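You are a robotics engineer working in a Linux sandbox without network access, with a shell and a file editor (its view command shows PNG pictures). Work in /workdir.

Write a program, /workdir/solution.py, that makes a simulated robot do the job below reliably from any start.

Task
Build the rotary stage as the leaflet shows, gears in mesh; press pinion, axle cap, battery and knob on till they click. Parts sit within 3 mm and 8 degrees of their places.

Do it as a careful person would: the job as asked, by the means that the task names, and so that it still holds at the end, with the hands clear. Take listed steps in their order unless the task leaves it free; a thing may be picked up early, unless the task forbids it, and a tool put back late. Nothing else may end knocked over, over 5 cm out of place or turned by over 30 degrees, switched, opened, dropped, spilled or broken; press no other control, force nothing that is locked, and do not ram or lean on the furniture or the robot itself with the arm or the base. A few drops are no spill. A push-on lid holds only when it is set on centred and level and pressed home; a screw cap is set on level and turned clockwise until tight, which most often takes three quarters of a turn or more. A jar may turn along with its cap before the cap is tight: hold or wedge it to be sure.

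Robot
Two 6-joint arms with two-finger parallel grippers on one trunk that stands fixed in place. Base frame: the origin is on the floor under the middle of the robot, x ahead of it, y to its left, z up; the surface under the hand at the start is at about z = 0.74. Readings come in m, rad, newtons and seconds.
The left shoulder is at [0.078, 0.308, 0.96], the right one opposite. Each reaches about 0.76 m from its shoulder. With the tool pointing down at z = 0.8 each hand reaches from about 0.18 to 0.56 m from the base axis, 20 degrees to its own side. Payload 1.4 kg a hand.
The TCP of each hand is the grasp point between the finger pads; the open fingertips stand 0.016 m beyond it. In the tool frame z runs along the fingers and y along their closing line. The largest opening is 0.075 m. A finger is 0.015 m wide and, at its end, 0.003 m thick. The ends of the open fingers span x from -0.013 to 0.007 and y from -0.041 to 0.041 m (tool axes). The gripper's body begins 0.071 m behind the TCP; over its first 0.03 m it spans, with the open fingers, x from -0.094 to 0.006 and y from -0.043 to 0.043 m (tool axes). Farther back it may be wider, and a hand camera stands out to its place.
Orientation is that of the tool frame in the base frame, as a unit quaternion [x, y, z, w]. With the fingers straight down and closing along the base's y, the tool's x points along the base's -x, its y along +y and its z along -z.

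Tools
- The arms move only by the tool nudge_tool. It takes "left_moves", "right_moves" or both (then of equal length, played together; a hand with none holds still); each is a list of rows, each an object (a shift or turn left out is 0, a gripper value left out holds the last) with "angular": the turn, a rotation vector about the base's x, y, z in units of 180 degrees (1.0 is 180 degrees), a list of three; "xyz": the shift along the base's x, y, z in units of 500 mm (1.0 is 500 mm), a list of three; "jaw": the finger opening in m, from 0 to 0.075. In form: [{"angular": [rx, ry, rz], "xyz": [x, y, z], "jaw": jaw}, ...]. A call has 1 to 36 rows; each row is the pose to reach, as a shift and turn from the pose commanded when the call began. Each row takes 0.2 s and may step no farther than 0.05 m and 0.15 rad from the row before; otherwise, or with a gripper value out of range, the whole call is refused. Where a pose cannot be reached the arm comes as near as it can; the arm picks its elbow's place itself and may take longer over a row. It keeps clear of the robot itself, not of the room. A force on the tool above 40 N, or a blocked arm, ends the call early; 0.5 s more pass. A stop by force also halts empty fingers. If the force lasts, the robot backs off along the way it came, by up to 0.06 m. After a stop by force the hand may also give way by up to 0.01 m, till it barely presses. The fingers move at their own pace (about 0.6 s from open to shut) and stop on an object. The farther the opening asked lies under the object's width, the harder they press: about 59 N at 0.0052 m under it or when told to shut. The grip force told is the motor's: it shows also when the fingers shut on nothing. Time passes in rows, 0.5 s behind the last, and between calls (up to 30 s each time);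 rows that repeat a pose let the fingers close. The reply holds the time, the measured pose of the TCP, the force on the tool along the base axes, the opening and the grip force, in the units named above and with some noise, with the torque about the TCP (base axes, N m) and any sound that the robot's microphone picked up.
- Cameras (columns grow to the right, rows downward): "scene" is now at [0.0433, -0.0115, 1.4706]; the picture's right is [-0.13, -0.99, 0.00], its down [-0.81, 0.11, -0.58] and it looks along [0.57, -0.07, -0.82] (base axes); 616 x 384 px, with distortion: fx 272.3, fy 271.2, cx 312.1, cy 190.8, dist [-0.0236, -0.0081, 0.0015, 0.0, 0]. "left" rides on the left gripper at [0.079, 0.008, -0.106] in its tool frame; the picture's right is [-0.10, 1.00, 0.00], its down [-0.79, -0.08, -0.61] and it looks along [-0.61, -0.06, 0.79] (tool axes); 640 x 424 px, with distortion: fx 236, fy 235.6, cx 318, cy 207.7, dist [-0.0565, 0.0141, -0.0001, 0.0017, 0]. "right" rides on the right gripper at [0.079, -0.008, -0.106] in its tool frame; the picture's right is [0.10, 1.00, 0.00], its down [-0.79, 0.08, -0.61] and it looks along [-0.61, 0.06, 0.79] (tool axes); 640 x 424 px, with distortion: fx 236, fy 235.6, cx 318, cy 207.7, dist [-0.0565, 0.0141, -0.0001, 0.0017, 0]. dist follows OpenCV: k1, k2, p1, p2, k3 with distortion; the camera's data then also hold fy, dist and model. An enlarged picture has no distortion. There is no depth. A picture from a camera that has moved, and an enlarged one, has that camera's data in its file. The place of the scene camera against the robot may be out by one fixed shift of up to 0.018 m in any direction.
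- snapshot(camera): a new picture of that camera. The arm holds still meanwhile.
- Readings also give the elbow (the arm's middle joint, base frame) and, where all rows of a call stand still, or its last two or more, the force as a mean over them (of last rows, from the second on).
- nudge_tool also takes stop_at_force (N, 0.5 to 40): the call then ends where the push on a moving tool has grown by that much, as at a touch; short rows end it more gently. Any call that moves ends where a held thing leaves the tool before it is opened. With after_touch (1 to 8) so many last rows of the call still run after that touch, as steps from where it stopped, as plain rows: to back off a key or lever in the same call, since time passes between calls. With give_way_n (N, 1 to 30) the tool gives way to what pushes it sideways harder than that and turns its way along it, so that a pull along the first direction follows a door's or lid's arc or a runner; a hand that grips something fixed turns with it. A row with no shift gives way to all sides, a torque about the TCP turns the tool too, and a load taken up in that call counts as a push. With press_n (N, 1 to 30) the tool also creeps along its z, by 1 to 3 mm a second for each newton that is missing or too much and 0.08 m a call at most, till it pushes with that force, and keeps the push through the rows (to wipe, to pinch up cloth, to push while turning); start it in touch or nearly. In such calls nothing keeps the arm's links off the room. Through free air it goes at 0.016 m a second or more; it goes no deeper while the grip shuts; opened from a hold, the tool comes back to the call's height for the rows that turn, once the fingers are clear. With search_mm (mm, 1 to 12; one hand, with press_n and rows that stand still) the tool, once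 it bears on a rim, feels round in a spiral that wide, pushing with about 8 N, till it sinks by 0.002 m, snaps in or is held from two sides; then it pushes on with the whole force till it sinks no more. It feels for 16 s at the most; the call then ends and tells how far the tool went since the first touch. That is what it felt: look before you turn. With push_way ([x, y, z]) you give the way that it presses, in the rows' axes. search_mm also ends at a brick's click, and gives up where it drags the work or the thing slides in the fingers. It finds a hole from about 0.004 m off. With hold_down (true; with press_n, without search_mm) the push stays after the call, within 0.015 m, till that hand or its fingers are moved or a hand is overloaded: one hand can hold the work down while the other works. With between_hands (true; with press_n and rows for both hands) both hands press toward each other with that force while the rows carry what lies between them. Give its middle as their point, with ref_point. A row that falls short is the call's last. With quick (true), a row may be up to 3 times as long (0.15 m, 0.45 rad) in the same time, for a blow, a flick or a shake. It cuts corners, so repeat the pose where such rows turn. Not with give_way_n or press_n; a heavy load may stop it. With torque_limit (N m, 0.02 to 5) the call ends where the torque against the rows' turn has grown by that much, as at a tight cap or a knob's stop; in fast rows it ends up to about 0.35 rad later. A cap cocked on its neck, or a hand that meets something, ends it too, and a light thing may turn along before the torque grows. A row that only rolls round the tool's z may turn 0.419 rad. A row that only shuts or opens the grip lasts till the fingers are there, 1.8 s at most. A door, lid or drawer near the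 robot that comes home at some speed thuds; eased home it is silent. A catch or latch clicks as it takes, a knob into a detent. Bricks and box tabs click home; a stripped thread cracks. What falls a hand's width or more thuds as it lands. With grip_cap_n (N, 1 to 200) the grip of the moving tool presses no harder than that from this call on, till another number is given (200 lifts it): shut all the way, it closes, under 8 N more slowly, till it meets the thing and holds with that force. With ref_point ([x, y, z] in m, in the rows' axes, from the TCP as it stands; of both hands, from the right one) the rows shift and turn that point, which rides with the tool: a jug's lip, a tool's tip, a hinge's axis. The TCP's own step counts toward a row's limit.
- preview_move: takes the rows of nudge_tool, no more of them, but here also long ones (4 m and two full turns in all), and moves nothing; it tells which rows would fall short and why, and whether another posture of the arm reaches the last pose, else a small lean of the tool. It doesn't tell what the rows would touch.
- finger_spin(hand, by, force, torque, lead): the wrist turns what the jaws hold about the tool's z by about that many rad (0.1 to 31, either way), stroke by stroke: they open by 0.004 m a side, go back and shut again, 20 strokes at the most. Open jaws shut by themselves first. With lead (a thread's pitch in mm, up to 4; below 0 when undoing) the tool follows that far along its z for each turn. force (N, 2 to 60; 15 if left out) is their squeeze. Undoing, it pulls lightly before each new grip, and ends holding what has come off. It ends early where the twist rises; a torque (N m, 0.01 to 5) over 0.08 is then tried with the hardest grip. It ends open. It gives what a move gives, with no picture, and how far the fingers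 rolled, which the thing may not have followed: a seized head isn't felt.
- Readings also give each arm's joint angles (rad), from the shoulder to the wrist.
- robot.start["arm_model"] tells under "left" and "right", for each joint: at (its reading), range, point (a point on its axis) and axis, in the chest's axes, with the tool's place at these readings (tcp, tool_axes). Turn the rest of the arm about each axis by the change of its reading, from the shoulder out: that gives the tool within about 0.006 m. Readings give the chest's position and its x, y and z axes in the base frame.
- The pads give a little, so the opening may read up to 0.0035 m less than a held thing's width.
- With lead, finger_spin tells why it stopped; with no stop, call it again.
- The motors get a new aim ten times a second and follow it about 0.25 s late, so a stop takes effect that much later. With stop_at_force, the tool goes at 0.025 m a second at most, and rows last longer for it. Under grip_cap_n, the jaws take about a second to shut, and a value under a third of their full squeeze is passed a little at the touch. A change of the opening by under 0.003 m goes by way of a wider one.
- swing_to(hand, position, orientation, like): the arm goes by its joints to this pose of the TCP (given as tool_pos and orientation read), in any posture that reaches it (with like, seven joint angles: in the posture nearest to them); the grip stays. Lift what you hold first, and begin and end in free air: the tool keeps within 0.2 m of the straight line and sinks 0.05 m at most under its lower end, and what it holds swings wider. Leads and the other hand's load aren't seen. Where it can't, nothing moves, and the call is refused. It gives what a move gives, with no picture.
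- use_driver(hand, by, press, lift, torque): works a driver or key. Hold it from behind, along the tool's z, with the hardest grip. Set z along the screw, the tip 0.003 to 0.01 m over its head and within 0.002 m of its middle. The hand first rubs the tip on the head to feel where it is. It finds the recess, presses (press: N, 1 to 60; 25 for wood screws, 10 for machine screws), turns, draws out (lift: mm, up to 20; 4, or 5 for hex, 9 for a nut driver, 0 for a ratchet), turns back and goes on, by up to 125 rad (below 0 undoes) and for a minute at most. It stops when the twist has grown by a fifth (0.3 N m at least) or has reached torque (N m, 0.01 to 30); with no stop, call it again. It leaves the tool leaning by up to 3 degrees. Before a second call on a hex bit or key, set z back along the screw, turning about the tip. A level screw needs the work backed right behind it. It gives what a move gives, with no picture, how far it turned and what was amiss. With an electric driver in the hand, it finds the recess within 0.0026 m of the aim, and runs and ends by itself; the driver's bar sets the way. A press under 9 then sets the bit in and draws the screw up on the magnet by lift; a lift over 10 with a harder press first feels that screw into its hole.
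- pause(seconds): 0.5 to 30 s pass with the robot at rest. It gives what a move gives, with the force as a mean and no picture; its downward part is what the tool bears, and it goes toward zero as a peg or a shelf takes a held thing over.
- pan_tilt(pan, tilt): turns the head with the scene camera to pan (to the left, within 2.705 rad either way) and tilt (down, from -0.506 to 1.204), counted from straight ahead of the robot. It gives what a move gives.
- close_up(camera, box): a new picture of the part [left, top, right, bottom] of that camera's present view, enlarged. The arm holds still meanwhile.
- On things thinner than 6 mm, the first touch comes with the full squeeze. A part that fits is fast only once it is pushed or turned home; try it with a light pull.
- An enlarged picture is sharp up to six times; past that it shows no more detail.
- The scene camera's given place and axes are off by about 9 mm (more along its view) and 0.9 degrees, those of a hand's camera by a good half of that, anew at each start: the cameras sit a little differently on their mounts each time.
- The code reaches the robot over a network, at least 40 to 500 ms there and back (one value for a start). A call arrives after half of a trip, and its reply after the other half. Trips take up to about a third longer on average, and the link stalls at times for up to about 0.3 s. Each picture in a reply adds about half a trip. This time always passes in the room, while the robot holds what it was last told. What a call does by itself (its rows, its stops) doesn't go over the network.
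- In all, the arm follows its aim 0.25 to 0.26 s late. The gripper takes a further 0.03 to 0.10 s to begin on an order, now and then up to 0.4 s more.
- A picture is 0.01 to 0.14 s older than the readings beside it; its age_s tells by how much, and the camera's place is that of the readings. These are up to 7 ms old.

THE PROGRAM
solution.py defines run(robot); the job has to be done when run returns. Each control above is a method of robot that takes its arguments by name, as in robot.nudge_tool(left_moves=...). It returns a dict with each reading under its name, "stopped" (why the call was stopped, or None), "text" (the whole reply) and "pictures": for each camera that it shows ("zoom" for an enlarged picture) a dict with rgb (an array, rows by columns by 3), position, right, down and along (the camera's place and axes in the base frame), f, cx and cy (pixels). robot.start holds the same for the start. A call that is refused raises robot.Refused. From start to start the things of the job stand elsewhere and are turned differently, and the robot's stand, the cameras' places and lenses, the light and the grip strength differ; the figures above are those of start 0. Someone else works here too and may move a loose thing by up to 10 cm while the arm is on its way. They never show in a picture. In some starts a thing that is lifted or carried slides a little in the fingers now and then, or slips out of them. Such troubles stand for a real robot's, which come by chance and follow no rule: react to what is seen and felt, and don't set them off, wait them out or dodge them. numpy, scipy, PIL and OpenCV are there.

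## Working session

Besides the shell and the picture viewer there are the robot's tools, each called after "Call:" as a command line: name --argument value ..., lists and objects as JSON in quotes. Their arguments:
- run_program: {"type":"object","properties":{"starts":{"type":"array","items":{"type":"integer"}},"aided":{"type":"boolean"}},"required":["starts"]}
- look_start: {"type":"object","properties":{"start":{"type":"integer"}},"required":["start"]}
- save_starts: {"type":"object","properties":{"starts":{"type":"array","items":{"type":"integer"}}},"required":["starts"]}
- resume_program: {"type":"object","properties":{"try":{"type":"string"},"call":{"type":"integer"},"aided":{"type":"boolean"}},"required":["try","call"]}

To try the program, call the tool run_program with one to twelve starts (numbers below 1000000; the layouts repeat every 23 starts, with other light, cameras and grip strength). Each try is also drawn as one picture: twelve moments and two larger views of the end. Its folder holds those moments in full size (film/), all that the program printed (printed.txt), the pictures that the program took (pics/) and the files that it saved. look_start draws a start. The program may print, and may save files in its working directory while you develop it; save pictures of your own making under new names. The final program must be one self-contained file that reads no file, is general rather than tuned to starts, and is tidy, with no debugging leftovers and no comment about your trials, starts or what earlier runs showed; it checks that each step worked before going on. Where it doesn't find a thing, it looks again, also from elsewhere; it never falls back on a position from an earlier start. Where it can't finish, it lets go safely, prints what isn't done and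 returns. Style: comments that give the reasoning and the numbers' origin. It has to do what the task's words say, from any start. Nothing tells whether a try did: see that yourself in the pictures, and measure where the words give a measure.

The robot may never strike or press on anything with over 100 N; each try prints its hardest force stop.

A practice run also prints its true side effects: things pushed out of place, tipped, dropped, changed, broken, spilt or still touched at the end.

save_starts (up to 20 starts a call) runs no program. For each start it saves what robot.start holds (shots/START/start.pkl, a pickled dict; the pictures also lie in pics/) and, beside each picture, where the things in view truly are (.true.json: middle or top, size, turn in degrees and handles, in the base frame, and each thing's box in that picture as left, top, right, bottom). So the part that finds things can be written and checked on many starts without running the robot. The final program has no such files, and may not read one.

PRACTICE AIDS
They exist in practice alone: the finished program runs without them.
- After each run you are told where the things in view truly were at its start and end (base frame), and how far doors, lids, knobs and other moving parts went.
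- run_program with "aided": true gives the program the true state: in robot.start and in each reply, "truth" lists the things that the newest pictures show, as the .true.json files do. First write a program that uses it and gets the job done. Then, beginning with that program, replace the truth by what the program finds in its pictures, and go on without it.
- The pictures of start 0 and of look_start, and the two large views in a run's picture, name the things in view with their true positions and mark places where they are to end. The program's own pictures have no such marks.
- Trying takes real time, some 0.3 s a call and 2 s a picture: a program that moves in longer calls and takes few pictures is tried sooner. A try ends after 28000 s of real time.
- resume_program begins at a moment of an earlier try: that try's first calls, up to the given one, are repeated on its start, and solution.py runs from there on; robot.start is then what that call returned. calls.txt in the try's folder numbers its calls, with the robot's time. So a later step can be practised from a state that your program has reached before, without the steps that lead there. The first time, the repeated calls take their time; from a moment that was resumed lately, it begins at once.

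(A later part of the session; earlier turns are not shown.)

```bash
cd /workdir; ls runs | tail -5; cut -c1-200 runs/010_start54/notes.txt | head -120; for s in 47 50 52; do ls runs/010_start$s 2>/dev/null; tail -3 runs/010_start$s/notes.txt 2>/dev/null; done; free -m; nproc
```

```text
009_start45
010_start47
010_start50
010_start52
010_start54
[4] base [0.47, 0.49, 0.49, 0.98]
[8]   survey platter [-270.4   69.5    8.1] yaw -11 lean 0
[8]   survey gear [366.6 170.7 -12. ] yaw 4 lean 0
[8]   survey battery [274.5  66.6 -12.3] yaw 0 lean 1
[8]   survey idler [223.5  -0.2 -11.9] yaw 6 lean 0
[8]   survey pinion [245.6 -90.  -12.3] yaw 3 lean 0
[8]   survey post [ -62.7 -133.2  -12.3] yaw 0 lean 0
[8]   survey post [-261.9  -90.4  -12.4] yaw 0 lean 0
[8]   survey post [-309.1  -59.7  -12.5] yaw 0 lean 0
[8]   survey knob [  30.1 -159.8  -12. ] yaw 0 lean 0
[8]   survey bush [  90.  -157.5  -12.3] yaw 0 lean 0
[8]   survey cap [ 364.2 -149.4  -12.2] yaw 0 lean 0
[8]   survey motor [ 54.2 157.4 -11.9] yaw 88 lean 0
[15] left taught [10.8 12.8 -2.1 -0.3  0.5  0.5  2.7 -2.1  4.   0.  -0.2  0.1  0.   0.   0.  -0.1 -0.1 -0.1] mount [-5.9  0.5  6.6]
[17]   locate bush 0.96 moved [ 4.4 -3.5 -1.6] yaw 0.0
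[17] bush left tilt 10 cost 0.6 goal [0. 0. 0.] angles [-43.1  27.8 109.1  33.2  -5.2 -50.8]
[19]   locate bush 0.94 moved [-0.4 -0.5  1.5] yaw 0.0
[19]   miss [  0.9  -0.2 -21.9] push 0.8
[21]   locate bush 0.98 moved [ 0.4 -0.4  0.1] yaw 0.0
[21]   miss [ 0.6 -0.2  0.7] push 0.4
[22]   gripped 16.7 34.2
[25]   load 0.75 slid [-0.9 -0.1  2. ] turn [-0.3  8.6  0.9]
[27]   load 0.75 slid [-0.  -0.   0.1] turn [-0.  -0.2  0. ]
[27]   at [-2.6  3.2 59.7] turn [ 0.6  8.3 -0.4] F [-0.8  0.2  1.3] w 16.7 
[27]       truth-est [-1.4 -0.2  2.3] tilt 0 yaw -94.0
[30]   load 0.97 slid [ 0.4  0.1 -2.3] turn [ 0.6 -8.4 -0.1]
[30]   at [ 0.4  1.  45.8] turn [-0.5 -8.3 -0.2] F [-0.5 -0.2  0.5] w 16.7 
[30]       truth-est [-3.4 -0.  -0.8] tilt 9 yaw -94.0
[33]   load 0.88 slid [ 0.   0.  -0.2] turn [ 0.1 -0.2 -0.1]
[33]   at [ 0.5  2.3 38.7] turn [ 0.1 -1.1 -0.4] F [-3.9  0.7  0.2] w 16.7 
[33]       truth-est [-1.5 -0.3  0.3] tilt 1 yaw -94.0
[36]   load 0.88 slid [-0. -0. -0.] turn [-0.  -0.1 -0. ]
[36]   at [-0.   0.7 38.5] turn [-0.1 -0.1  0.2] F [-2.9  0.7 -0.2] w 16.7 
[36]       truth-est [-1.   0.3  0.5] tilt 0 yaw -94.0
[39]   load 0.94 slid [-0.2 -0.   0.4] turn [ 0.   0.2 -0. ]
[39]   at [ 1.2  0.2 30.4] turn [0.1 0.  0.2] F [0.3 0.9 1.5] w 16.7 
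[39]       truth-est [-1.2 -0.2  0.6] tilt 0 yaw -94.0
[42]   load 0.66 slid [ 0.1 -0.  -0.1] turn [ 0.2 -0.1 -0. ]
[42]   at [ 1.  -0.3 -0.7] turn [ 0.  -0.1  0.2] F [1.1 0.8 9. ] w 16.7 
[42]       truth-est [-1.   0.3  0.7] tilt 0 yaw -94.0
[46]   inspect bush 0.78 103.0 [ 0.9 -0.2 -0.9] [ 0.2 -0.5 -0. ]
[46]       truth-est [0. 0. 0.] tilt 0 yaw -94.0
[56]   locate motor 0.92 moved [0.8 1.5 4.3] yaw -91.1
[56] motor left tilt 33 cost 2.8 goal [ 180. -165.  -12.] angles [-18.9  60.8  49.8  34.4  11.6  10.8]
[58]   locate motor 0.89 moved [ 1.6 -0.  -0.3] yaw -91.0
[58]   miss [  1.8  -1.4 -24.2] push 0.6
[60]   locate motor 0.92 moved [ 0.8 -0.2 -0.8] yaw -91.3
[60]   miss [ 1.2  0.3 -1.6] push 1.2
[62]   locate motor 0.94 moved [-1.2  0.6  0.1] yaw -91.2
[62]   miss [ 0.9 -0.1  0.7] push 1.5
[63]   gripped 25.1 50.1
[67]   load 0.91 slid [ 0.9 -0.2 -2.2] turn [ 0.5  0.1 -0.3]
[79]   survey motor [ 178.8 -154.6  -12. ] yaw -1 lean 0
[81]   locate motor 0.93 moved [0.1 0.6 3. ] yaw -0.6
[81] motor left tilt 27 cost 0.3 goal [62.5 -2.2  0. ] angles [-55.7  30.7 103.1  26.7  23.9  47.5]
[83]   locate motor 0.94 moved [ 0.9 -0.8  0.2] yaw -0.8
[83]   miss [  0.5  -0.  -29.7] push 1.0
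[85]   locate motor 0.93 moved [ 0.2 -0.   0.2] yaw -0.8
[85]   miss [  1.    0.2 -28.1] push 0.6
[87]   locate motor 0.92 moved [ 0.3 -0.3  0. ] yaw -0.9
[87]   miss [  0.3  -0.4 -28.4] push 1.1
[89]   locate motor 0.93 moved [-0.1  0.1 -0. ] yaw -0.9
[89]   miss [  0.2  -0.3 -28.4] push 1.2
[91]   gripped 28.1 0.0
[91] TROUBLE the motor is not in the fingers as it should be 
[101]   locate motor 0.91 moved [-0.3  1.1  2.9] yaw -0.7
[101] motor left tilt 27 cost 0.3 goal [62.5 -2.2  0. ] angles [-55.6  30.7 103.1  26.6  23.8  47.4]
[103]   locate motor 0.94 moved [ 0.3 -0.3  0.2] yaw -0.6
[103]   miss [ -0.9  -2.  -27.4] push 1.7
[105]   locate motor 0.94 moved [ 0. -0.  0.] yaw -0.8
[105]   miss [ -0.8  -1.9 -27.3] push 1.7
[107]   locate motor 0.94 moved [ 0.1  0.  -0. ] yaw -0.6
[107]   miss [ -0.6  -1.9 -27.2] push 0.7
[109]   locate motor 0.93 moved [-0.  -0.1  0.1] yaw -0.7
[109]   miss [ -0.5  -1.9 -26.9] push 1.6
[111]   gripped 28.1 0.0
[111] TROUBLE the motor is not in the fingers as it should be 
[121]   locate motor 0.95 moved [-0.2  0.9  2.8] yaw -0.6
[121] motor left tilt 27 cost 0.3 goal [62.5 -2.2  0. ] angles [-55.6  30.7 103.1  26.7  23.9  47.5]
[123]   locate motor 0.92 moved [ 0.6 -0.6  0.1] yaw -0.8
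[123]   miss [  1.5   0.2 -30.4] push 1.4
[125]   locate motor 0.93 moved [ 0.5 -0.4  0.5] yaw -0.9
[125]   miss [  1.7   0.4 -28.9] push 0.9
[127]   locate motor 0.92 moved [ 0.4 -0.5 -0.2] yaw -1.0
[127]   miss [  0.5  -0.3 -29.2] push 0.2
[129]   locate motor 0.94 moved [-0.1  0.  -0.1] yaw -0.9
[129]   miss [ -1.1  -0.6 -29.3] push 0.6
[131]   gripped 28.1 0.0
[131] TROUBLE the motor is not in the fingers as it should be 
[141]   locate motor 0.96 moved [0.1 0.7 3.1] yaw -0.7
[141] motor left tilt 27 cost 0.3 goal [62.5 -2.2  0. ] angles [-55.7  30.7 103.1  26.7  23.8  47.4]
[143]   locate motor 0.94 moved [ 0.2 -0.6 -0. ] yaw -0.8
[143]   miss [  2.4   1.1 -30. ] push 1.8
[145]   locate motor 0.93 moved [ 0.7 -0.2  0.1] yaw -0.8
[145]   miss [  1.3   0.2 -29.4] push 2.0
[147]   locate motor 0.94 moved [ 0.4 -0.2  0.2] yaw -0.9
[147]   miss [ -0.4  -0.8 -28.8] push 0.6
[149]   locate motor 0.92 moved [ 0.1 -0.2  0.1] yaw -0.9
[149]   miss [ -0.7  -0.5 -28.9] push 0.6
[151]   gripped 28.1 0.1
[151] TROUBLE the motor is not in the fingers as it should be 
[161]   locate motor 0.94 moved [-0.1  0.8  3. ] yaw -0.6
[161] motor left tilt 27 cost 0.3 goal [62.5 -2.2  0. ] angles [-55.7  30.7 103.1  26.7  23.9  47.5]
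[163]   locate motor 0.94 moved [ 0.5 -0.2  0.2] yaw -0.9
[163]   miss [  1.7  -1.2 -27.6] push 2.1
[165]   locate motor 0.92 moved [-0.  -0.   0.1] yaw -0.7
[165]   miss [  1.7  -1.1 -27.4] push 1.3
[167]   locate motor 0.93 moved [ 0.1 -0.  -0.1] yaw -0.9
[167]   miss [  1.8  -1.2 -27.5] push 1.0
[169]   locate motor 0.95 moved [ 0.8 -0.8  0.4] yaw -0.9
[169]   miss [  0.3  -2.3 -27.9] push 0.9
[171]   gripped 28.1 0.1
[171] TROUBLE the motor is not in the fingers as it should be 
[181]   locate motor 0.93 moved [0.1 0.5 3.2] yaw -0.8
[181] motor left tilt 27 cost 0.3 goal [62.5 -2.2  0. ] angles [-55.7  30.7 103.1  26.7  23.8  47.4]
[183]   locate motor 0.95 moved [-0.5  0.2  0.1] yaw -0.6
[183]   miss [  0.3   1.1 -29.8] push 1.2
[185]   locate motor 0.93 moved [ 0.2  0.3 -0. ] yaw -0.7
[185]   miss [  0.6   0.4 -29. ] push 0.6
[187]   locate motor 0.93 moved [ 0.2 -0.1 -0.1] yaw -0.7
log.pkl
notes.txt
pics
printed.txt
solution.py
[713]   load 0.98 slid [-0.  -0.  -0.2] turn [-0.1 -0.8  0.1]
[713] TROUBLE the left camera doesn't find the base 
[716]   load 1.00 slid [ 0.1 -0.  -0.2] turn [ 0.  -0.4 -0. ]
log.pkl
notes.txt
pics
printed.txt
solution.py
[633]       truth-est [-0.8  0.2  0.5] tilt 2 yaw -9.0
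[635]   at [ 0.6  1.4 12. ] turn [0.1 0.2 0.2] F [ 2.6 -2.1  0.4] w 18.6 stops so far: 1, the hardest at 40 N
[635]       truth-est [-0.7 -0.2  0. ] tilt 1 yaw -9.0
log.pkl
notes.txt
pics
printed.txt
solution.py
[747]       truth-est [-2.8 -4.5  0.9] tilt 3 yaw 87.0
[747] TROUBLE the post doesn't go into its seat 
[750]   load 1.00 slid [ 4.   0.6 -3.6] turn [-0.4  1.3  0.1]
               total        used        free      shared  buff/cache   available
Mem:            3984         276        3793          13          79        3708
Swap:              0           0           0
2
```

```bash
cd /workdir && ls -l --time-style=full-iso runs/010_start*/{notes.txt,solution.py,printed.txt} | cut -c24-; for s in 47 50 52; do echo == $s; cat runs/010_start$s/printed.txt; grep -E "TROUBLE|inspect|!!|not found|tilt .* cost" runs/010_start$s/notes.txt | cut -c1-150; done
```

```text
t 37357 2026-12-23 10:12:26.649364877 +0000 runs/010_start47/notes.txt
t   249 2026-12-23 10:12:15.245365389 +0000 runs/010_start47/printed.txt
t 83889 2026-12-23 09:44:31.957051137 +0000 runs/010_start47/solution.py
t 32124 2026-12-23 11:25:21.129168424 +0000 runs/010_start50/notes.txt
t   460 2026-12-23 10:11:34.551178501 +0000 runs/010_start50/printed.txt
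t 83889 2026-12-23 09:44:32.802089031 +0000 runs/010_start50/solution.py
t 39828 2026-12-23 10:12:34.241364536 +0000 runs/010_start52/notes.txt
t   245 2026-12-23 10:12:21.237365120 +0000 runs/010_start52/printed.txt
t 83889 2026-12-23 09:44:32.366070302 +0000 runs/010_start52/solution.py
t  6932 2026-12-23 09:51:23.238757961 +0000 runs/010_start54/notes.txt
t   486 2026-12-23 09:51:24.481421559 +0000 runs/010_start54/printed.txt
t 83889 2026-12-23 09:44:32.639916037 +0000 runs/010_start54/solution.py
== 47
the post doesn't go into its seat; looking again
the post doesn't go into its seat; looking again
the post doesn't go into its seat; looking again
the post doesn't go into its seat; looking again
the left camera doesn't find the base; looking again
[18] bush left tilt 33 cost 1.1 goal [0. 0. 0.] angles [-21.4  66.7  40.9  42.4 -11.7 -11.4]
[44]   inspect bush 0.68 95.0 [ 0.7 -0.1 -0.1] [1.  0.4 0. ]
[54] motor left tilt 27 cost 0.3 goal [62.5 -2.2  0. ] angles [-15.8  12.7 136.8   7.7 -13.2 -17.8]
[90]   inspect motor 0.89 194.0 [-0.4  0.3  0.3] [ 1.  -0.  -0.5]
[108] pinion right tilt 20 cost 0.1 goal [62.5 -2.2 24. ] angles [   6.2   61.1   46.1   76.5  -19.7 -102. ]
[125]    !! nudge_tool heard: snap
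[130]   inspect pinion 0.91 273.0 [-0.2  0.2  0.7] [-0.   0.1  0.2]
[139] idler right tilt 27 cost 0.3 goal [46.9 27.1 23.8] angles [ 14.7  33.5 101.8  38.8 -26.7 -77. ]
[161]   inspect pinion 0.93 276.0 [-0.3  0.3  0.6] [ 0.  -0.1 -0.1]
[161]   inspect idler 0.91 260.0 [-0.1  0.2  0.7] [-0.  -0.1  0.2]
[171] cap right tilt 46 cost 2.2 goal [46.9 27.1 34. ] angles [26.8 74.9 31.4 27.1  2.4  4.1]
[211]    !! nudge_tool heard: snap
[218]   inspect pinion 0.87 247.0 [-0.3  0.2  0.7] [ 0.3 -0.2  0.1]
[218]   inspect idler 0.94 222.0 [-0.2  0.1  0.9] [ 0.3 -0.3 -0.1]
[218]   inspect cap 1.00 69.0 [0.  0.1 0.8] [ 0.1  0.1 -0. ]
[228] gear right tilt 27 cost 0.3 goal [ 0.  0. 24.] angles [20.2 63.9 43.1 45.6 -3.3 -4.2]
[251]   inspect pinion 0.96 304.0 [-0.3  0.4  0.6] [-0.1 -0.1 -0. ]
[251]   inspect idler 0.95 228.0 [-0.2  0.3  0.7] [-0.3  0.   0.3]
[251]   inspect gear 0.96 706.0 [-0.5  0.1  0.3] [-0.  -0.  -0.1]
[261] post left tilt 20 cost 0.1 goal [ 6.1 69.7  0. ] angles [ 32.9  25.  111.2  50.4 -22.  -99. ]
[292]    !! nudge_tool stopped in row 4 (left hand): the force on the tool changed by as much as was asked; the commanded pose now lies on the row's l
[346] TROUBLE the post doesn't go into its seat 
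[363] post left tilt 20 cost 0.1 goal [ 6.1 69.7  0. ] angles [ -2.   17.5 124.4  39.5 -22.7 -84.2]
[449] TROUBLE the post doesn't go into its seat the left tool went since the first touch: [0.0002, -0.0002, -0.0003]
[466] post left tilt 20 cost 0.1 goal [ 6.1 69.7  0. ] angles [ -2.2  17.7 123.9  39.9 -22.8 -84.4]
[559] TROUBLE the post doesn't go into its seat 
[577] post left tilt 20 cost 0.1 goal [ 6.1 69.7  0. ] angles [ -1.8  18.  123.5  40.3 -22.8 -84.8]
[670] TROUBLE the post doesn't go into its seat 
[687] post left tilt 20 cost 0.1 goal [ 6.1 69.7  0. ] angles [ -1.2  17.5 123.9  40.7 -22.9 -85.8]
[713] TROUBLE the left camera doesn't find the base 
== 50
the right camera doesn't show the post in the fingers; looking again
the right camera doesn't show the post in the fingers; looking again
the post doesn't go into its seat; looking again
the right camera doesn't show the post in the fingers; looking again
the post doesn't go into its seat; looking again
the left arm was stopped on its way: stopped in row 9 (left hand): the held thing left the tool; the commanded pose is now the measured one; looking again
[18] bush left tilt 20 cost 0.8 goal [0. 0. 0.] angles [ 16.9  40.6  86.7  56.4 -22.  -95.1]
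[51]   inspect bush 0.71 98.0 [0.6 0.6 0.1] [ 0.6 -0.5 -0. ]
[68] motor right tilt 27 cost 0.3 goal [62.5 -2.2  0. ] angles [ 30.1  13.6 133.1   6.4   3.6   4.2]
[89]   inspect motor 0.85 185.0 [-0.   0.3  0.4] [ 0.9 -0.  -0.3]
[98] pinion right tilt 10 cost 0.0 goal [62.5 -2.2 24. ] angles [ -6.7  25.7 112.5  43.1  -8.9 -97.8]
[124]    !! nudge_tool the right tool went since the first touch: [0.0005, 0.0001, -0.0007] / heard: snap / stopped in row 3 (right hand): it sank and
[129]   inspect pinion 0.89 287.0 [ 0.7 -0.2 -0.1] [0.2 0.1 0.6]
[139] idler right tilt 33 cost 0.7 goal [46.9 27.1 23.8] angles [  4.2  69.2  37.2  41.3  -6.1 -11.6]
[162]    !! nudge_tool stopped in row 6 (right hand): the force on the tool changed by as much as was asked; the commanded pose now lies on the row's 
[166]   inspect pinion 0.92 264.0 [0.3 0.1 0. ] [ 0.5  0.2 -0.5]
[166]   inspect idler 0.92 243.0 [-0.4  0.5  0.4] [0.  0.1 0.4]
[175] cap right tilt 10 cost 0.6 goal [46.9 27.1 34. ] angles [ 43.6  37.5  93.7  49.6  -9.  -94. ]
[198]    !! nudge_tool heard: snap
[204]   inspect pinion 0.89 263.0 [ 0.5 -0.4  0.5] [ 0.5 -0.1  0.7]
[204]   inspect idler 0.95 305.0 [0.1 0.2 0.1] [-0.3  0.1 -0.3]
[204]   inspect cap 0.97 68.0 [ 0.6  0.  -0.2] [-0.2  0.1 -0. ]
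[212] gear right tilt 10 cost 0.0 goal [ 0.  0. 24.] angles [ -0.6  56.3  55.8  69.2  -9.  -97.4]
[239]   inspect pinion 0.87 113.0 [ 0.2 -0.5  0.9] [1.2 0.1 0.8]
[239]   inspect idler 0.87 213.0 [ 0.1 -0.2  0.6] [-0.6 -0.2  0.8]
[239]   inspect gear 0.95 763.0 [-0.1  0.4  0.2] [ 0.1 -0.2 -1.1]
[249] post right tilt 33 cost 0.5 goal [ 6.1 69.7  0. ] angles [ 67.3  62.7  45.7  39.9  -8.4 -15.2]
[273] TROUBLE the right camera doesn't show the post in the fingers 
[292] post right tilt 33 cost 0.5 goal [ 6.1 69.7  0. ] angles [64.8 63.3 44.5 39.4  3.7  3.7]
[317] TROUBLE the right camera doesn't show the post in the fingers 
[337] post right tilt 33 cost 0.5 goal [ 6.1 69.7  0. ] angles [65.1 64.5 42.2 40.5  3.4  3.4]
[433] TROUBLE the post doesn't go into its seat the right tool went since the first touch: [0.0002, 0.0, 0.0]
[454] post right tilt 33 cost 0.6 goal [ 6.1 69.7  0. ] angles [65.4 66.  39.1 42.1  3.2  3. ]
[484] TROUBLE the right camera doesn't show the post in the fingers 
[486]    !! nudge_tool stops so far: 1, the hardest at 40 N / stopped in row 7 (right hand): the force on the tool passed its limit at 40 N (the readi
[497] post left tilt 33 cost 0.8 goal [ 6.1 69.7  0. ] angles [  6.2  22.6 116.   46.3 -34.9 -94.9]
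[580] TROUBLE the post doesn't go into its seat stops so far: 1, the hardest at 40 N
[599] post left tilt 33 cost 0.8 goal [ 6.1 69.7  0. ] angles [ 16.6  27.2 109.   49.7 -34.8 -95.6]
[606]    !! nudge_tool stops so far: 1, the hardest at 40 N / stopped in row 9 (left hand): the held thing left the tool; the commanded pose is now th
[606] TROUBLE the left arm was stopped on its way: stopped in row 9 (left hand): the held thing left the tool; the commanded pose is now the measured 
[617] post left tilt 33 cost 0.8 goal [ 6.1 69.7  0. ] angles [  12.8   48.9   69.7   71.2  -34.2 -102.9]
== 52
the post doesn't go into its seat; looking again
the post doesn't go into its seat; looking again
the post doesn't go into its seat; looking again
the post doesn't go into its seat; looking again
the post doesn't go into its seat; looking again
[18] bush left tilt 10 cost 0.6 goal [0. 0. 0.] angles [-47.2  34.6  96.6  41.6  -6.5 -44.4]
[44]    !! nudge_tool stopped in row 6 (left hand): the force on the tool changed by as much as was asked; the commanded pose now lies on the row's li
[46]    !! nudge_tool stopped in row 5 (left hand): the force on the tool changed by as much as was asked; the commanded pose now lies on the row's li
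[69]   inspect bush 0.81 108.0 [ 0.8 -0.3 -1.2] [0.4 0.4 0. ]
[86] motor right tilt 27 cost 0.3 goal [62.5 -2.2  0. ] angles [ 0.1 49.5 70.4 31.4 11.6 19.8]
[108]   inspect motor 0.88 189.0 [0.4 0.  0.5] [0.9 0.5 0.6]
[117] pinion right tilt 10 cost 0.0 goal [62.5 -2.2 24. ] angles [ -0.7  26.  110.3  38.8  -8.6 -82.1]
[137]    !! nudge_tool heard: snap
[142]   inspect pinion 0.93 284.0 [0.5 0.2 0.5] [0.1 0.2 0.1]
[151] idler right tilt 20 cost 0.1 goal [46.9 27.1 23.8] angles [ 45.5  32.9 100.9  42.8 -18.7 -90.5]
[174]   inspect pinion 0.93 292.0 [0.4 0.4 0.3] [ 0.1  0.  -0.1]
[174]   inspect idler 0.96 289.0 [-0.1  0.2  0.2] [-0.5 -0.1  0.1]
[184] cap right tilt 38 cost 1.3 goal [46.9 27.1 34. ] angles [27.4 66.8 43.2 28.5  3.   1.6]
[253]    !! nudge_tool heard: snap
[260]   inspect pinion 0.89 255.0 [ 0.3 -0.   0.8] [ 0.7 -0.   0.3]
[260]   inspect idler 0.97 254.0 [0.3 0.2 0.5] [ 0.2 -0.2 -0.2]
[260]   inspect cap 1.00 70.0 [0.1 0.2 0.8] [-0.4  0.1 -0. ]
[270] gear right tilt 20 cost 0.1 goal [ 0.  0. 24.] angles [18.3 62.6 43.6 50.4 -1.2 -7.1]
[293]   inspect pinion 0.94 285.0 [0.5 0.4 0.5] [ 0.1  0.3 -0.1]
[293]   inspect idler 0.94 216.0 [0.  0.1 0.3] [-0.5  0.3  0.6]
[293]   inspect gear 0.95 718.0 [-0.1 -0.2  0.3] [-0.1 -0.1 -0.1]
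[303] post left tilt 20 cost 0.2 goal [ 6.1 69.7  0. ] angles [ 25.7  42.6  80.2  59.5 -19.6 -98.2]
[370] TROUBLE the post doesn't go into its seat 
[388] post left tilt 20 cost 0.3 goal [ 6.1 69.7  0. ] angles [ 25.6  42.8  79.5  60.  -19.7 -98. ]
[467] TROUBLE the post doesn't go into its seat 
[485] post left tilt 20 cost 0.3 goal [ 6.1 69.7  0. ] angles [ 25.2  43.   79.1  60.2 -19.7 -97.7]
[563] TROUBLE the post doesn't go into its seat 
[581] post left tilt 20 cost 0.3 goal [ 6.1 69.7  0. ] angles [ 25.5  43.4  78.3  60.7 -19.7 -98. ]
[651] TROUBLE the post doesn't go into its seat 
[669] post left tilt 20 cost 0.3 goal [ 6.1 69.7  0. ] angles [ 25.4  43.5  78.2  60.7 -19.7 -97.8]
[747] TROUBLE the post doesn't go into its seat 
```

```bash
cd /workdir; ls; ls src dev runs; wc -l src/*.py dev/*.py; cat dev/build.sh
```

```text
__pycache__
dev
pics
runs
shots
solution.py
src
start0
dev:
an6.py
an6b.pkl
an6b.py
an6c.py
an6d.py
build.sh
bundle.py
calbase.py
calbase2.py
calfing.py
calfing2.py
calfing3.py
calfing4.py
calparts.py
calparts2.py
common.py
det_test.py
kin.py
kin0.py
lib0.py
mont.py
plan_test.py
show.py
t1.py
t2.py
tail0.py
tail1.py
tail2.py
tri0.py

runs:
003_start4
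004_start4
005_start4
006_start14
006_start8
006_start9
007_start4
008_start23
008_start24
008_start25
008_start26
008_start27
008_start28
008_start29
008_start30
009_start31
009_start33
009_start35
009_start36
009_start38
009_start41
009_start44
009_start45
010_start47
010_start50
010_start52
010_start54

src:
a_geometry.py
b_models.py
c_vision.py
d_arm.py
e_plan.py
f_scene.py
g_task.py
   214 src/a_geometry.py
   133 src/b_models.py
   166 src/c_vision.py
   328 src/d_arm.py
   153 src/e_plan.py
   187 src/f_scene.py
   348 src/g_task.py
    19 dev/an6.py
    44 dev/an6b.py
    28 dev/an6c.py
    24 dev/an6d.py
    34 dev/bundle.py
    60 dev/calbase.py
    24 dev/calbase2.py
    26 dev/calfing.py
    59 dev/calfing2.py
    56 dev/calfing3.py
    56 dev/calfing4.py
    40 dev/calparts.py
    44 dev/calparts2.py
    12 dev/common.py
    21 dev/det_test.py
    38 dev/kin.py
    19 dev/kin0.py
    42 dev/lib0.py
    16 dev/mont.py
    25 dev/plan_test.py
    19 dev/show.py
     5 dev/t1.py
    14 dev/t2.py
    56 dev/tail0.py
    16 dev/tail1.py
    13 dev/tail2.py
    33 dev/tri0.py
  2372 total
#!/bin/bash
# usage: build.sh tailfile...   (dev build)
cd /workdir; cat src/*.py dev/tail0.py "$@" > solution.py; python3 -m py_compile solution.py && wc -l solution.py
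```

```bash
cd /workdir; cat src/a_geometry.py src/b_models.py
```

```text
import itertools
import math

import cv2
import numpy as np
from scipy.spatial import ConvexHull
from scipy.spatial.transform import Rotation

# Lengths are in mm and angles in degrees, except where they go to or come from the robot.
# A pose is a 4 x 4 matrix that takes a body's own coordinates to those of its parent frame.

UP = np.array([0.0, 0.0, 1.0])


def pose(shift=(0, 0, 0), turn=None):
    result = np.eye(4)
    result[:3, 3] = shift
    if turn is not None:
        result[:3, :3] = turn
    return result


def spin(vector):
    """The turn that a rotation vector (degrees) stands for."""
    return cv2.Rodrigues(np.radians(np.asarray(vector, float)))[0]


def spin_of(turn):
    return np.degrees(Rotation.from_matrix(turn[:3, :3]).as_rotvec())


def upright(x, y, z, yaw=0.0):
    return pose((x, y, z), spin((0, 0, yaw)))


def inverse(frame):
    return pose(-frame[:3, :3].T @ frame[:3, 3], frame[:3, :3].T)


def carry(frame, points):
    return np.asarray(points, float) @ frame[:3, :3].T + frame[:3, 3]


def turned(frame, vector, pivot):
    """The frame after a turn about a point of its parent frame."""
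    turn = spin(vector)
    return pose(pivot - turn @ pivot, turn) @ frame


def unit(vectors):
    vectors = np.asarray(vectors, float)
    return vectors / np.maximum(np.linalg.norm(vectors, axis=-1, keepdims=True), 1e-9)


def heading(vector):
    return math.degrees(math.atan2(vector[1], vector[0]))


def toward(angle):
    return np.array([math.cos(math.radians(angle)), math.sin(math.radians(angle)), 0.0])


def wrap(angle, period=360.0):
    return (angle + period / 2) % period - period / 2


def lean(frame):
    """By how many degrees a body's z axis is off its parent's."""
    return math.degrees(math.acos(np.clip(frame[2, 2], -1, 1)))


def levelling(axis, goal=UP):
    """The shortest turn that lays axis on goal."""
    cross = np.cross(axis, goal)
    return unit(cross) * math.degrees(math.atan2(np.linalg.norm(cross), np.dot(axis, goal)))


def circle(radius, at=(0, 0), corners=48, phase=0.0):
    angles = math.radians(phase) + np.arange(corners) * 2 * np.pi / corners
    return np.asarray(at, float) + radius * np.c_[np.cos(angles), np.sin(angles)]


def oblong(length, width, at=(0, 0), rounding=0.0):
    signs = ((1, 1), (-1, 1), (-1, -1), (1, -1))
    arcs = [circle(rounding, (sx * (length / 2 - rounding), sy * (width / 2 - rounding)), 16, 90 * k)
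            [:5 if rounding else 1] for k, (sx, sy) in enumerate(signs)]
    return np.vstack(arcs) + at


def toothed(teeth, flank):
    """A gear's outline with a tooth on the x axis; flank lists (radius, half thickness), root to tip."""
    side = np.array([(math.sqrt(r * r - h * h), h) for r, h in flank])
    tooth = np.vstack([side * (1, -1), side[::-1]])
    return np.vstack([tooth @ spin((0, 0, 360 * k / teeth))[:2, :2].T for k in range(teeth)])


# An edge is sought as a fall in one mix of red, green and blue from inside a face to outside it.
BRIGHT, DARK, EITHER, UNSEEN = "bright", "dark", "either", None
MIXES = {BRIGHT: (.33, .34, .33), DARK: (-.33, -.34, -.33), EITHER: (.33, .34, .33),
         "red": (.8, -.4, -.4), "orange": (.7, -.1, -.6), "yellow": (.45, .35, -.8),
         "green": (-.6, .9, -.3), "blue": (-.65, -.1, .75)}
MIX_NAMES = list(MIXES)
MIX_WEIGHTS = np.array([MIXES[name] for name in MIX_NAMES], np.float32)


class Solid:
    """An outline with holes, drawn upward from z0 to z1.

    rim, crease, foot and side tell how the edges show: the top's edge against what lies behind, the
    top's edge against its own wall, the wall's lower edge, and the wall's upright contour. A hole shows
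    only its top edge, as bore tells; without a bore it is a window, with edges like those outside.
    """

    def __init__(self, outline, z0, z1, holes=(), fillet=0.0, foot_fillet=0.0,
                 rim=BRIGHT, crease=BRIGHT, foot=UNSEEN, side=UNSEEN, bore=BRIGHT):
        self.z0, self.z1, self.fillet, self.foot_fillet = z0, z1, fillet, foot_fillet
        self.shows = dict(rim=rim, crease=crease, foot=foot, side=side, bore=bore)
        loops = [outline] + [hole[::-1] for hole in holes]
        self.count = len(outline)
        self.start = np.vstack(loops)
        self.run = np.vstack([np.roll(loop, -1, 0) - loop for loop in loops])
        self.normal = unit(np.c_[self.run[:, 1], -self.run[:, 0]])
        self.corners = np.array([(*xy, z) for z in (z0, z1) for xy in outline])
        self.middle = outline.mean(0)
        self.radius = np.linalg.norm(outline - self.middle, axis=1).max()

    def edges(self, eye, step):
        """Rows of (point, direction along the edge, direction out of the face, mix) as seen from eye."""
        lengths = np.linalg.norm(self.run, axis=1)
        ends = np.cumsum(lengths)
        marks = np.arange(step / 2, ends[-1], step)
        k = np.searchsorted(ends, marks)
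        flat = self.start[k] + self.run[k] * (1 - (ends[k] - marks) / lengths[k])[:, None]
        zeros = np.zeros(len(k))
        along, out = np.c_[unit(self.run[k]), zeros], np.c_[self.normal[k], zeros]
        faces = np.einsum("ij,ij->i", eye[:2] - self.start, self.normal) > 0
        outer, facing = (k < self.count) | (not self.shows["bore"]), faces[k]

        def rounded(z, fillet, way):
            # A rounded edge shows where the line of sight grazes it.
            core = np.c_[flat, zeros + z] - fillet * (out + way * UP)
            normal = unit(np.cross(along, core - eye))
            return core + fillet * normal * np.sign(np.einsum("ij,ij->i", normal, out + way * UP))[:, None]

        top, rows = np.c_[flat, zeros + self.z1], []
        for kind, points, outward, chosen in (
                ("rim", rounded(self.z1, self.fillet, 1), out, outer & ~facing),
                ("crease", top, out, outer & facing), ("bore", top, out, ~outer),
                ("foot", rounded(self.z0, self.foot_fillet, -1), -UP + 0 * out, outer & facing)):
            if self.shows[kind]:
                rows.append(np.c_[points, along, outward, zeros + MIX_NAMES.index(self.shows[kind])][chosen])
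        if self.shows["side"]:
            heights = np.arange(self.z0 + self.foot_fillet + step / 2, self.z1 - self.fillet, step)
            for i in np.flatnonzero(faces[:self.count] != np.roll(faces[:self.count], 1)):
                outward = unit(self.normal[i] + self.normal[(i - 1) % self.count])
                rows += [[[*self.start[i], z, *UP, *outward, 0, MIX_NAMES.index(self.shows["side"])]] for z in heights]
        return np.vstack(rows) if rows else np.zeros((0, 10))

    def covers(self, flat):
        """Which points of the plane lie within the outline and in no hole."""
        rise = flat[:, 1:] - self.start[:, 1]
        crossed = (rise >= 0) != (rise >= self.run[:, 1])
        where = self.start[:, 0] + rise * self.run[:, 0] / np.where(self.run[:, 1] == 0, 1, self.run[:, 1])
        return (crossed & (where > flat[:, :1])).sum(1) % 2 == 1

    def hides(self, points, eye):
        """Which points this solid hides from eye. The first 0.4 mm don't count: edges lie on solids."""
        rays = eye - points
        rise = np.where(np.abs(rays[:, 2]) < 1e-6, 1e-6, rays[:, 2])
        low, high = (self.z0 - points[:, 2]) / rise, (self.z1 - 0.4 * self.fillet - points[:, 2]) / rise
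        enter = np.maximum(np.minimum(low, high), (0.4 + self.fillet + self.foot_fillet) / np.linalg.norm(rays, axis=1))
        leave = np.minimum(np.maximum(low, high), 1)
        a, d = points[:, :2] + enter[:, None] * rays[:, :2], (leave - enter)[:, None] * rays[:, :2]
        nearest = np.clip(np.einsum("ij,ij->i", self.middle - a, d) / (np.einsum("ij,ij->i", d, d) + 1e-9), 0, 1)
        hidden = (enter < leave) & (np.linalg.norm(a + nearest[:, None] * d - self.middle, axis=1) < self.radius)
        if hidden.any():
            a, d = a[hidden], d[hidden]
            gx, gy = self.start[:, 0] - a[:, :1], self.start[:, 1] - a[:, 1:]
            skew = d[:, :1] * self.run[:, 1] - d[:, 1:] * self.run[:, 0] + 1e-12
            on_ray, on_edge = (gx * self.run[:, 1] - gy * self.run[:, 0]) / skew, (gx * d[:, 1:] - gy * d[:, :1]) / skew
            hidden[hidden] = ((on_ray > 0) & (on_ray < 1) & (on_edge >= 0) & (on_edge < 1)).any(1) | self.covers(a)
        return hidden

    def distance(self, points):
        """How far points are from this solid; 0 within it."""
        gap = points[:, None, :2] - self.start
        share = np.clip(np.einsum("ijk,jk->ij", gap, self.run) / np.einsum("jk,jk->j", self.run, self.run), 0, 1)
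        aside = np.linalg.norm(gap - share[..., None] * self.run, axis=2).min(1) * ~self.covers(points[:, :2])
        return np.hypot(aside, np.maximum(0, np.maximum(points[:, 2] - self.z1, self.z0 - points[:, 2])))


class Hull:
    """A convex piece of any shape. It hides what lies within margin of it; only its contour shows."""

    def __init__(self, corners, shows=UNSEEN, margin=0.0):
        self.hull, self.shows, self.margin = ConvexHull(corners), shows, margin

    def edges(self, eye, step):
        hull, rows = self.hull, [np.zeros((0, 10))]
        faces = hull.equations[:, :3] @ eye + hull.equations[:, 3] > 0
        for i, k in zip(*np.nonzero(faces[:, None] & ~faces[hull.neighbors] & bool(self.shows))):
            a, b = hull.points[np.delete(hull.simplices[i], k)]
            marks = np.arange(step / 2, np.linalg.norm(b - a), step)[:, None]
            rest = np.r_[unit(b - a), unit(a - hull.points.mean(0)), MIX_NAMES.index(self.shows)]
            rows.append(np.c_[a + marks * unit(b - a), rest + 0 * marks])
        return np.vstack(rows)

    def hides(self, points, eye):
        normals, offsets = self.hull.equations[:, :3], self.hull.equations[:, 3] - self.margin
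        height, slope = points @ normals.T + offsets, (eye - points) @ normals.T + 1e-9
        crossing = -height / slope
        enter = np.maximum(np.where(slope < 0, crossing, 0).max(1), 0)
        leave = np.minimum(np.where(slope > 0, crossing, 1).min(1), 1)
        return (leave - enter) * np.linalg.norm(eye - points, axis=1) > 0.5


# ---------------------------------------------------------------- the kit and the gripper

# All sizes were measured on the kit. The base's frame lies on the middle of the plate's top, with x to
# the right and y away as the leaflet draws it. A part's frame lies on the middle of its foot.

TABLE = -12.0  # the plate is 10 mm thick and stands on 2 mm feet
SPINDLE, AXLE, DIAL = (0.0, 0.0), (46.94, 27.1), (79.0, -79.0)
MOTOR, BATTERY = (62.53, -2.21), (-28.0, -74.0)
SOCKETS = [tuple(70 * toward(angle)[:2]) for angle in (85, 200, 312)]


def cradle(at, length, width, gap, height, wall=2.88):
    """Two brackets that leave a gap for the fingers in the middle of each long side."""
    x, y = length / 2, width / 2
    bracket = np.array([(gap / 2, y), (gap / 2, y - wall), (x - wall, y - wall), (x - wall, wall - y),
                        (gap / 2, wall - y), (gap / 2, -y), (x, -y), (x, y)])
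    return [Solid(bracket * sign + at, 0, height) for sign in (1, -1)]


def pin(radius, at, z0, z1):
    return Solid(circle(radius, at), z0, z1, fillet=0.5, rim=EITHER, crease=UNSEEN, side=DARK)


BASE = [Solid(oblong(200, 200, rounding=4), -10, 0, fillet=3.5, foot_fillet=3.5, crease=UNSEEN, foot=BRIGHT),
        *[Solid(circle(13.42, at), 0, 10, [circle(10.42, at)]) for at in SOCKETS],
        *cradle(MOTOR, 42.8, 32.8, 16.35, 11), *cradle(BATTERY, 81.9, 27.9, 32.3, 9),
        pin(5, SPINDLE, 0, 35.8), pin(3, AXLE, 23.8, 41.2), pin(3, DIAL, 6, 16.2),
        Solid(circle(6.87, AXLE), 0, 23.8, rim=EITHER, side=DARK),
        Solid(circle(8, DIAL, 6, 30), 0, 6, rim=DARK, crease=EITHER, side=DARK, foot=DARK),
        *[Solid(circle(3.3, at), 0, 1.5, rim=DARK, crease=UNSEEN, foot=DARK)
          for at in ((87, 87), (-87, 87), (-87, -87))]]


def dyed(colour, **others):
    return {"rim": colour, "foot": colour, "side": colour, **others}


def gear(teeth, root, tip, colour, holes=()):
    flank = [(root + share * (tip - root), half) for share, half in ((0, 2.05), (.5, 1.88), (.78, 1.3), (1, .53))]
    return Solid(toothed(teeth, flank), 0, 9.5, holes, **dyed(colour))


SHAPES = {
    "bush": [Solid(circle(9), 0, 24, [circle(5.5)], 0.3, 0.3, **dyed("yellow"))],
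    "motor": [Solid(oblong(36, 26, rounding=0.5), 0, 22, (), 0.3, 1.8, **dyed(EITHER, crease=EITHER)),
              Solid(circle(5.8), 22, 24.1, **dyed("yellow", crease=UNSEEN)),
              Solid(circle(2.45), 24.1, 32.7, fillet=0.7, rim=EITHER, crease=UNSEEN, side=EITHER)],
    "pinion": [gear(10, 11.58, 17.4, "red"), Solid(circle(7.27), 9.5, 17.6, fillet=0.5, rim=EITHER)],
    "idler": [gear(12, 14.6, 20.4, "yellow", [circle(3.4)])],
    "cap": [Solid(circle(8), 0, 11.7, fillet=1.3, foot_fillet=0.5, **dyed("green", crease=UNSEEN))],
    "gear": [gear(24, 32.47, 38.4, "blue"), Solid(circle(15.93), 9.5, 23.4, [circle(8.5)], rim=EITHER)],
    "post": [Solid(circle(10), 0, 42.8, (), 1.7, 1.7, **dyed(DARK, crease=UNSEEN)),
             Solid(circle(5.5), 42.8, 47.5, rim=UNSEEN, crease=UNSEEN)],  # its ball mirrors the room
    "battery": [Solid(oblong(75, 20.8), 0, 23.6, **dyed(DARK, crease=EITHER))],
    "knob": [Solid(circle(10.25), 0, 11, **dyed("orange", crease=UNSEEN)),
             Solid(circle(9.8), 11, 17, fillet=1.5, **dyed("orange", crease=UNSEEN, foot=UNSEEN))],
    "platter": [Solid(circle(85, corners=96), 0, 7.9, [oblong(27.9, 34.2, (x, 0), 4) for x in (31, -31)],
                      rim=DARK, foot=DARK, bore=UNSEEN),
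                *[Solid(oblong(9.4, 1.8, (77.9, 0)) @ spin(UP * angle)[:2, :2], 7.9, 8) for angle in range(0, 360, 30)]],
}


class Kind:
    """What there is to know about one kind of part.

    paint: the colour by which it is sought; the grey motor is sought by its brass collar.
    period: the turn after which it looks the same (0 if it is round).
    grips: (the way the hand faces in the part's frame, the width between the pads).
    lows: the heights over its foot at which the fingertips may stand.
    entry: how far above its seat it first meets its counterpart.
    """

    def __init__(self, name, paint, period, grips, lows, entry, clicks=False):
        self.name, self.paint, self.period, self.grips, self.lows = name, paint, period, grips, lows
        self.entry, self.clicks, self.solids = entry, clicks, SHAPES[name]
        self.painted = {"motor": self.solids[1:2], "platter": self.solids[:1]}.get(name, self.solids)
        self.corners = np.vstack([solid.corners for solid in self.solids])
        self.height = max(solid.z1 for solid in self.solids)
        self.radius = max(solid.radius for solid in self.solids)
        self.middle = UP * self.height / 2


def all_round(width, step=10):
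    return [(angle, width) for angle in range(0, 360, step)]


KINDS = {kind.name: kind for kind in (
    Kind("bush", "yellow", 0, all_round(18), (9, 13), 35.8),
    Kind("motor", "yellow", 180, [(0, 26), (90, 36), (180, 26), (270, 36)], (13,), 11),
    Kind("pinion", "red", 36, all_round(14.5, 9), (10,), 9, clicks=True),
    Kind("idler", "yellow", 30, all_round(40.8, 30), (1,), 17.4),
    Kind("cap", "green", 0, all_round(16), (3,), 7.2, clicks=True),
    Kind("gear", "blue", 15, all_round(32, 15), (11,), 11.8),
    Kind("post", DARK, 0, all_round(20), (18, 24, 29), 10),
    Kind("battery", DARK, 180, [(0, 21), (180, 21)], (12,), 9, clicks=True),
    Kind("knob", "orange", 0, all_round(21), (4,), 10.2, clicks=True),
    Kind("platter", DARK, 180, [(90, 34.2), (270, 34.2)], (0.5,), 8.4))}

# The leaflet's steps in their order, each part with its seat. The gears' turns are the leaflet's, in
# which they mesh.
STEPS = [("bush", upright(*SPINDLE, 0)), ("motor", upright(*MOTOR, 0)), ("pinion", upright(*MOTOR, 24, 7.2)),
         ("idler", upright(*AXLE, 23.8, 15)), ("cap", upright(*AXLE, 34)), ("gear", upright(*SPINDLE, 24)),
         *[("post", upright(*at, 0)) for at in SOCKETS],
         ("battery", upright(*BATTERY, 0)), ("knob", upright(*DIAL, 6)), ("platter", upright(*SPINDLE, 48))]
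REST = [Solid(circle(43), -20, 0)]  # the wooden block under the platter, in the platter's frame


class Part:
    def __init__(self, kind, frame):
        self.kind, self.frame, self.seated = kind, frame, False

    @property
    def middle(self):
        return carry(self.frame, self.kind.middle)


# A finger's cross-sections at its tip, knee and root; y counts from the face of the pad.
FINGER = np.array([[(3.4, 0, 15.8), (4, 2.6, 15.8), (-6.5, 1.9, 15.8), (-6.5, 0, 15.8)],
                   [(10.1, 0, -11.3), (4.6, 6.9, -11.3), (-28.8, 6, -11.9), (-28.8, 0, -11.9)],
                   [(6, 0, -58), (5.3, 24.7, -58), (-60, 28, -50), (-60, 0, -46)]])


def fingers(opening, shows=UNSEEN, margin=0.0):
    """Both fingers in the tool's frame, each as two wedges."""
    return [Hull((np.vstack(FINGER[k:k + 2]) + (0, opening / 2, 0)) * (1, side, 1), shows, margin)
            for side in (1, -1) for k in (0, 1)]


# Fingers, gripper, camera and wrist, generously, as they hide things from the head.
ARM_END = [*fingers(34, margin=4), Hull(np.array(list(itertools.product((-105, 20), (-60, 60), (-230, -55))), float)),
           Hull(np.array(list(itertools.product((0, 105), (-30, 30), (-135, -80))), float))]
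```

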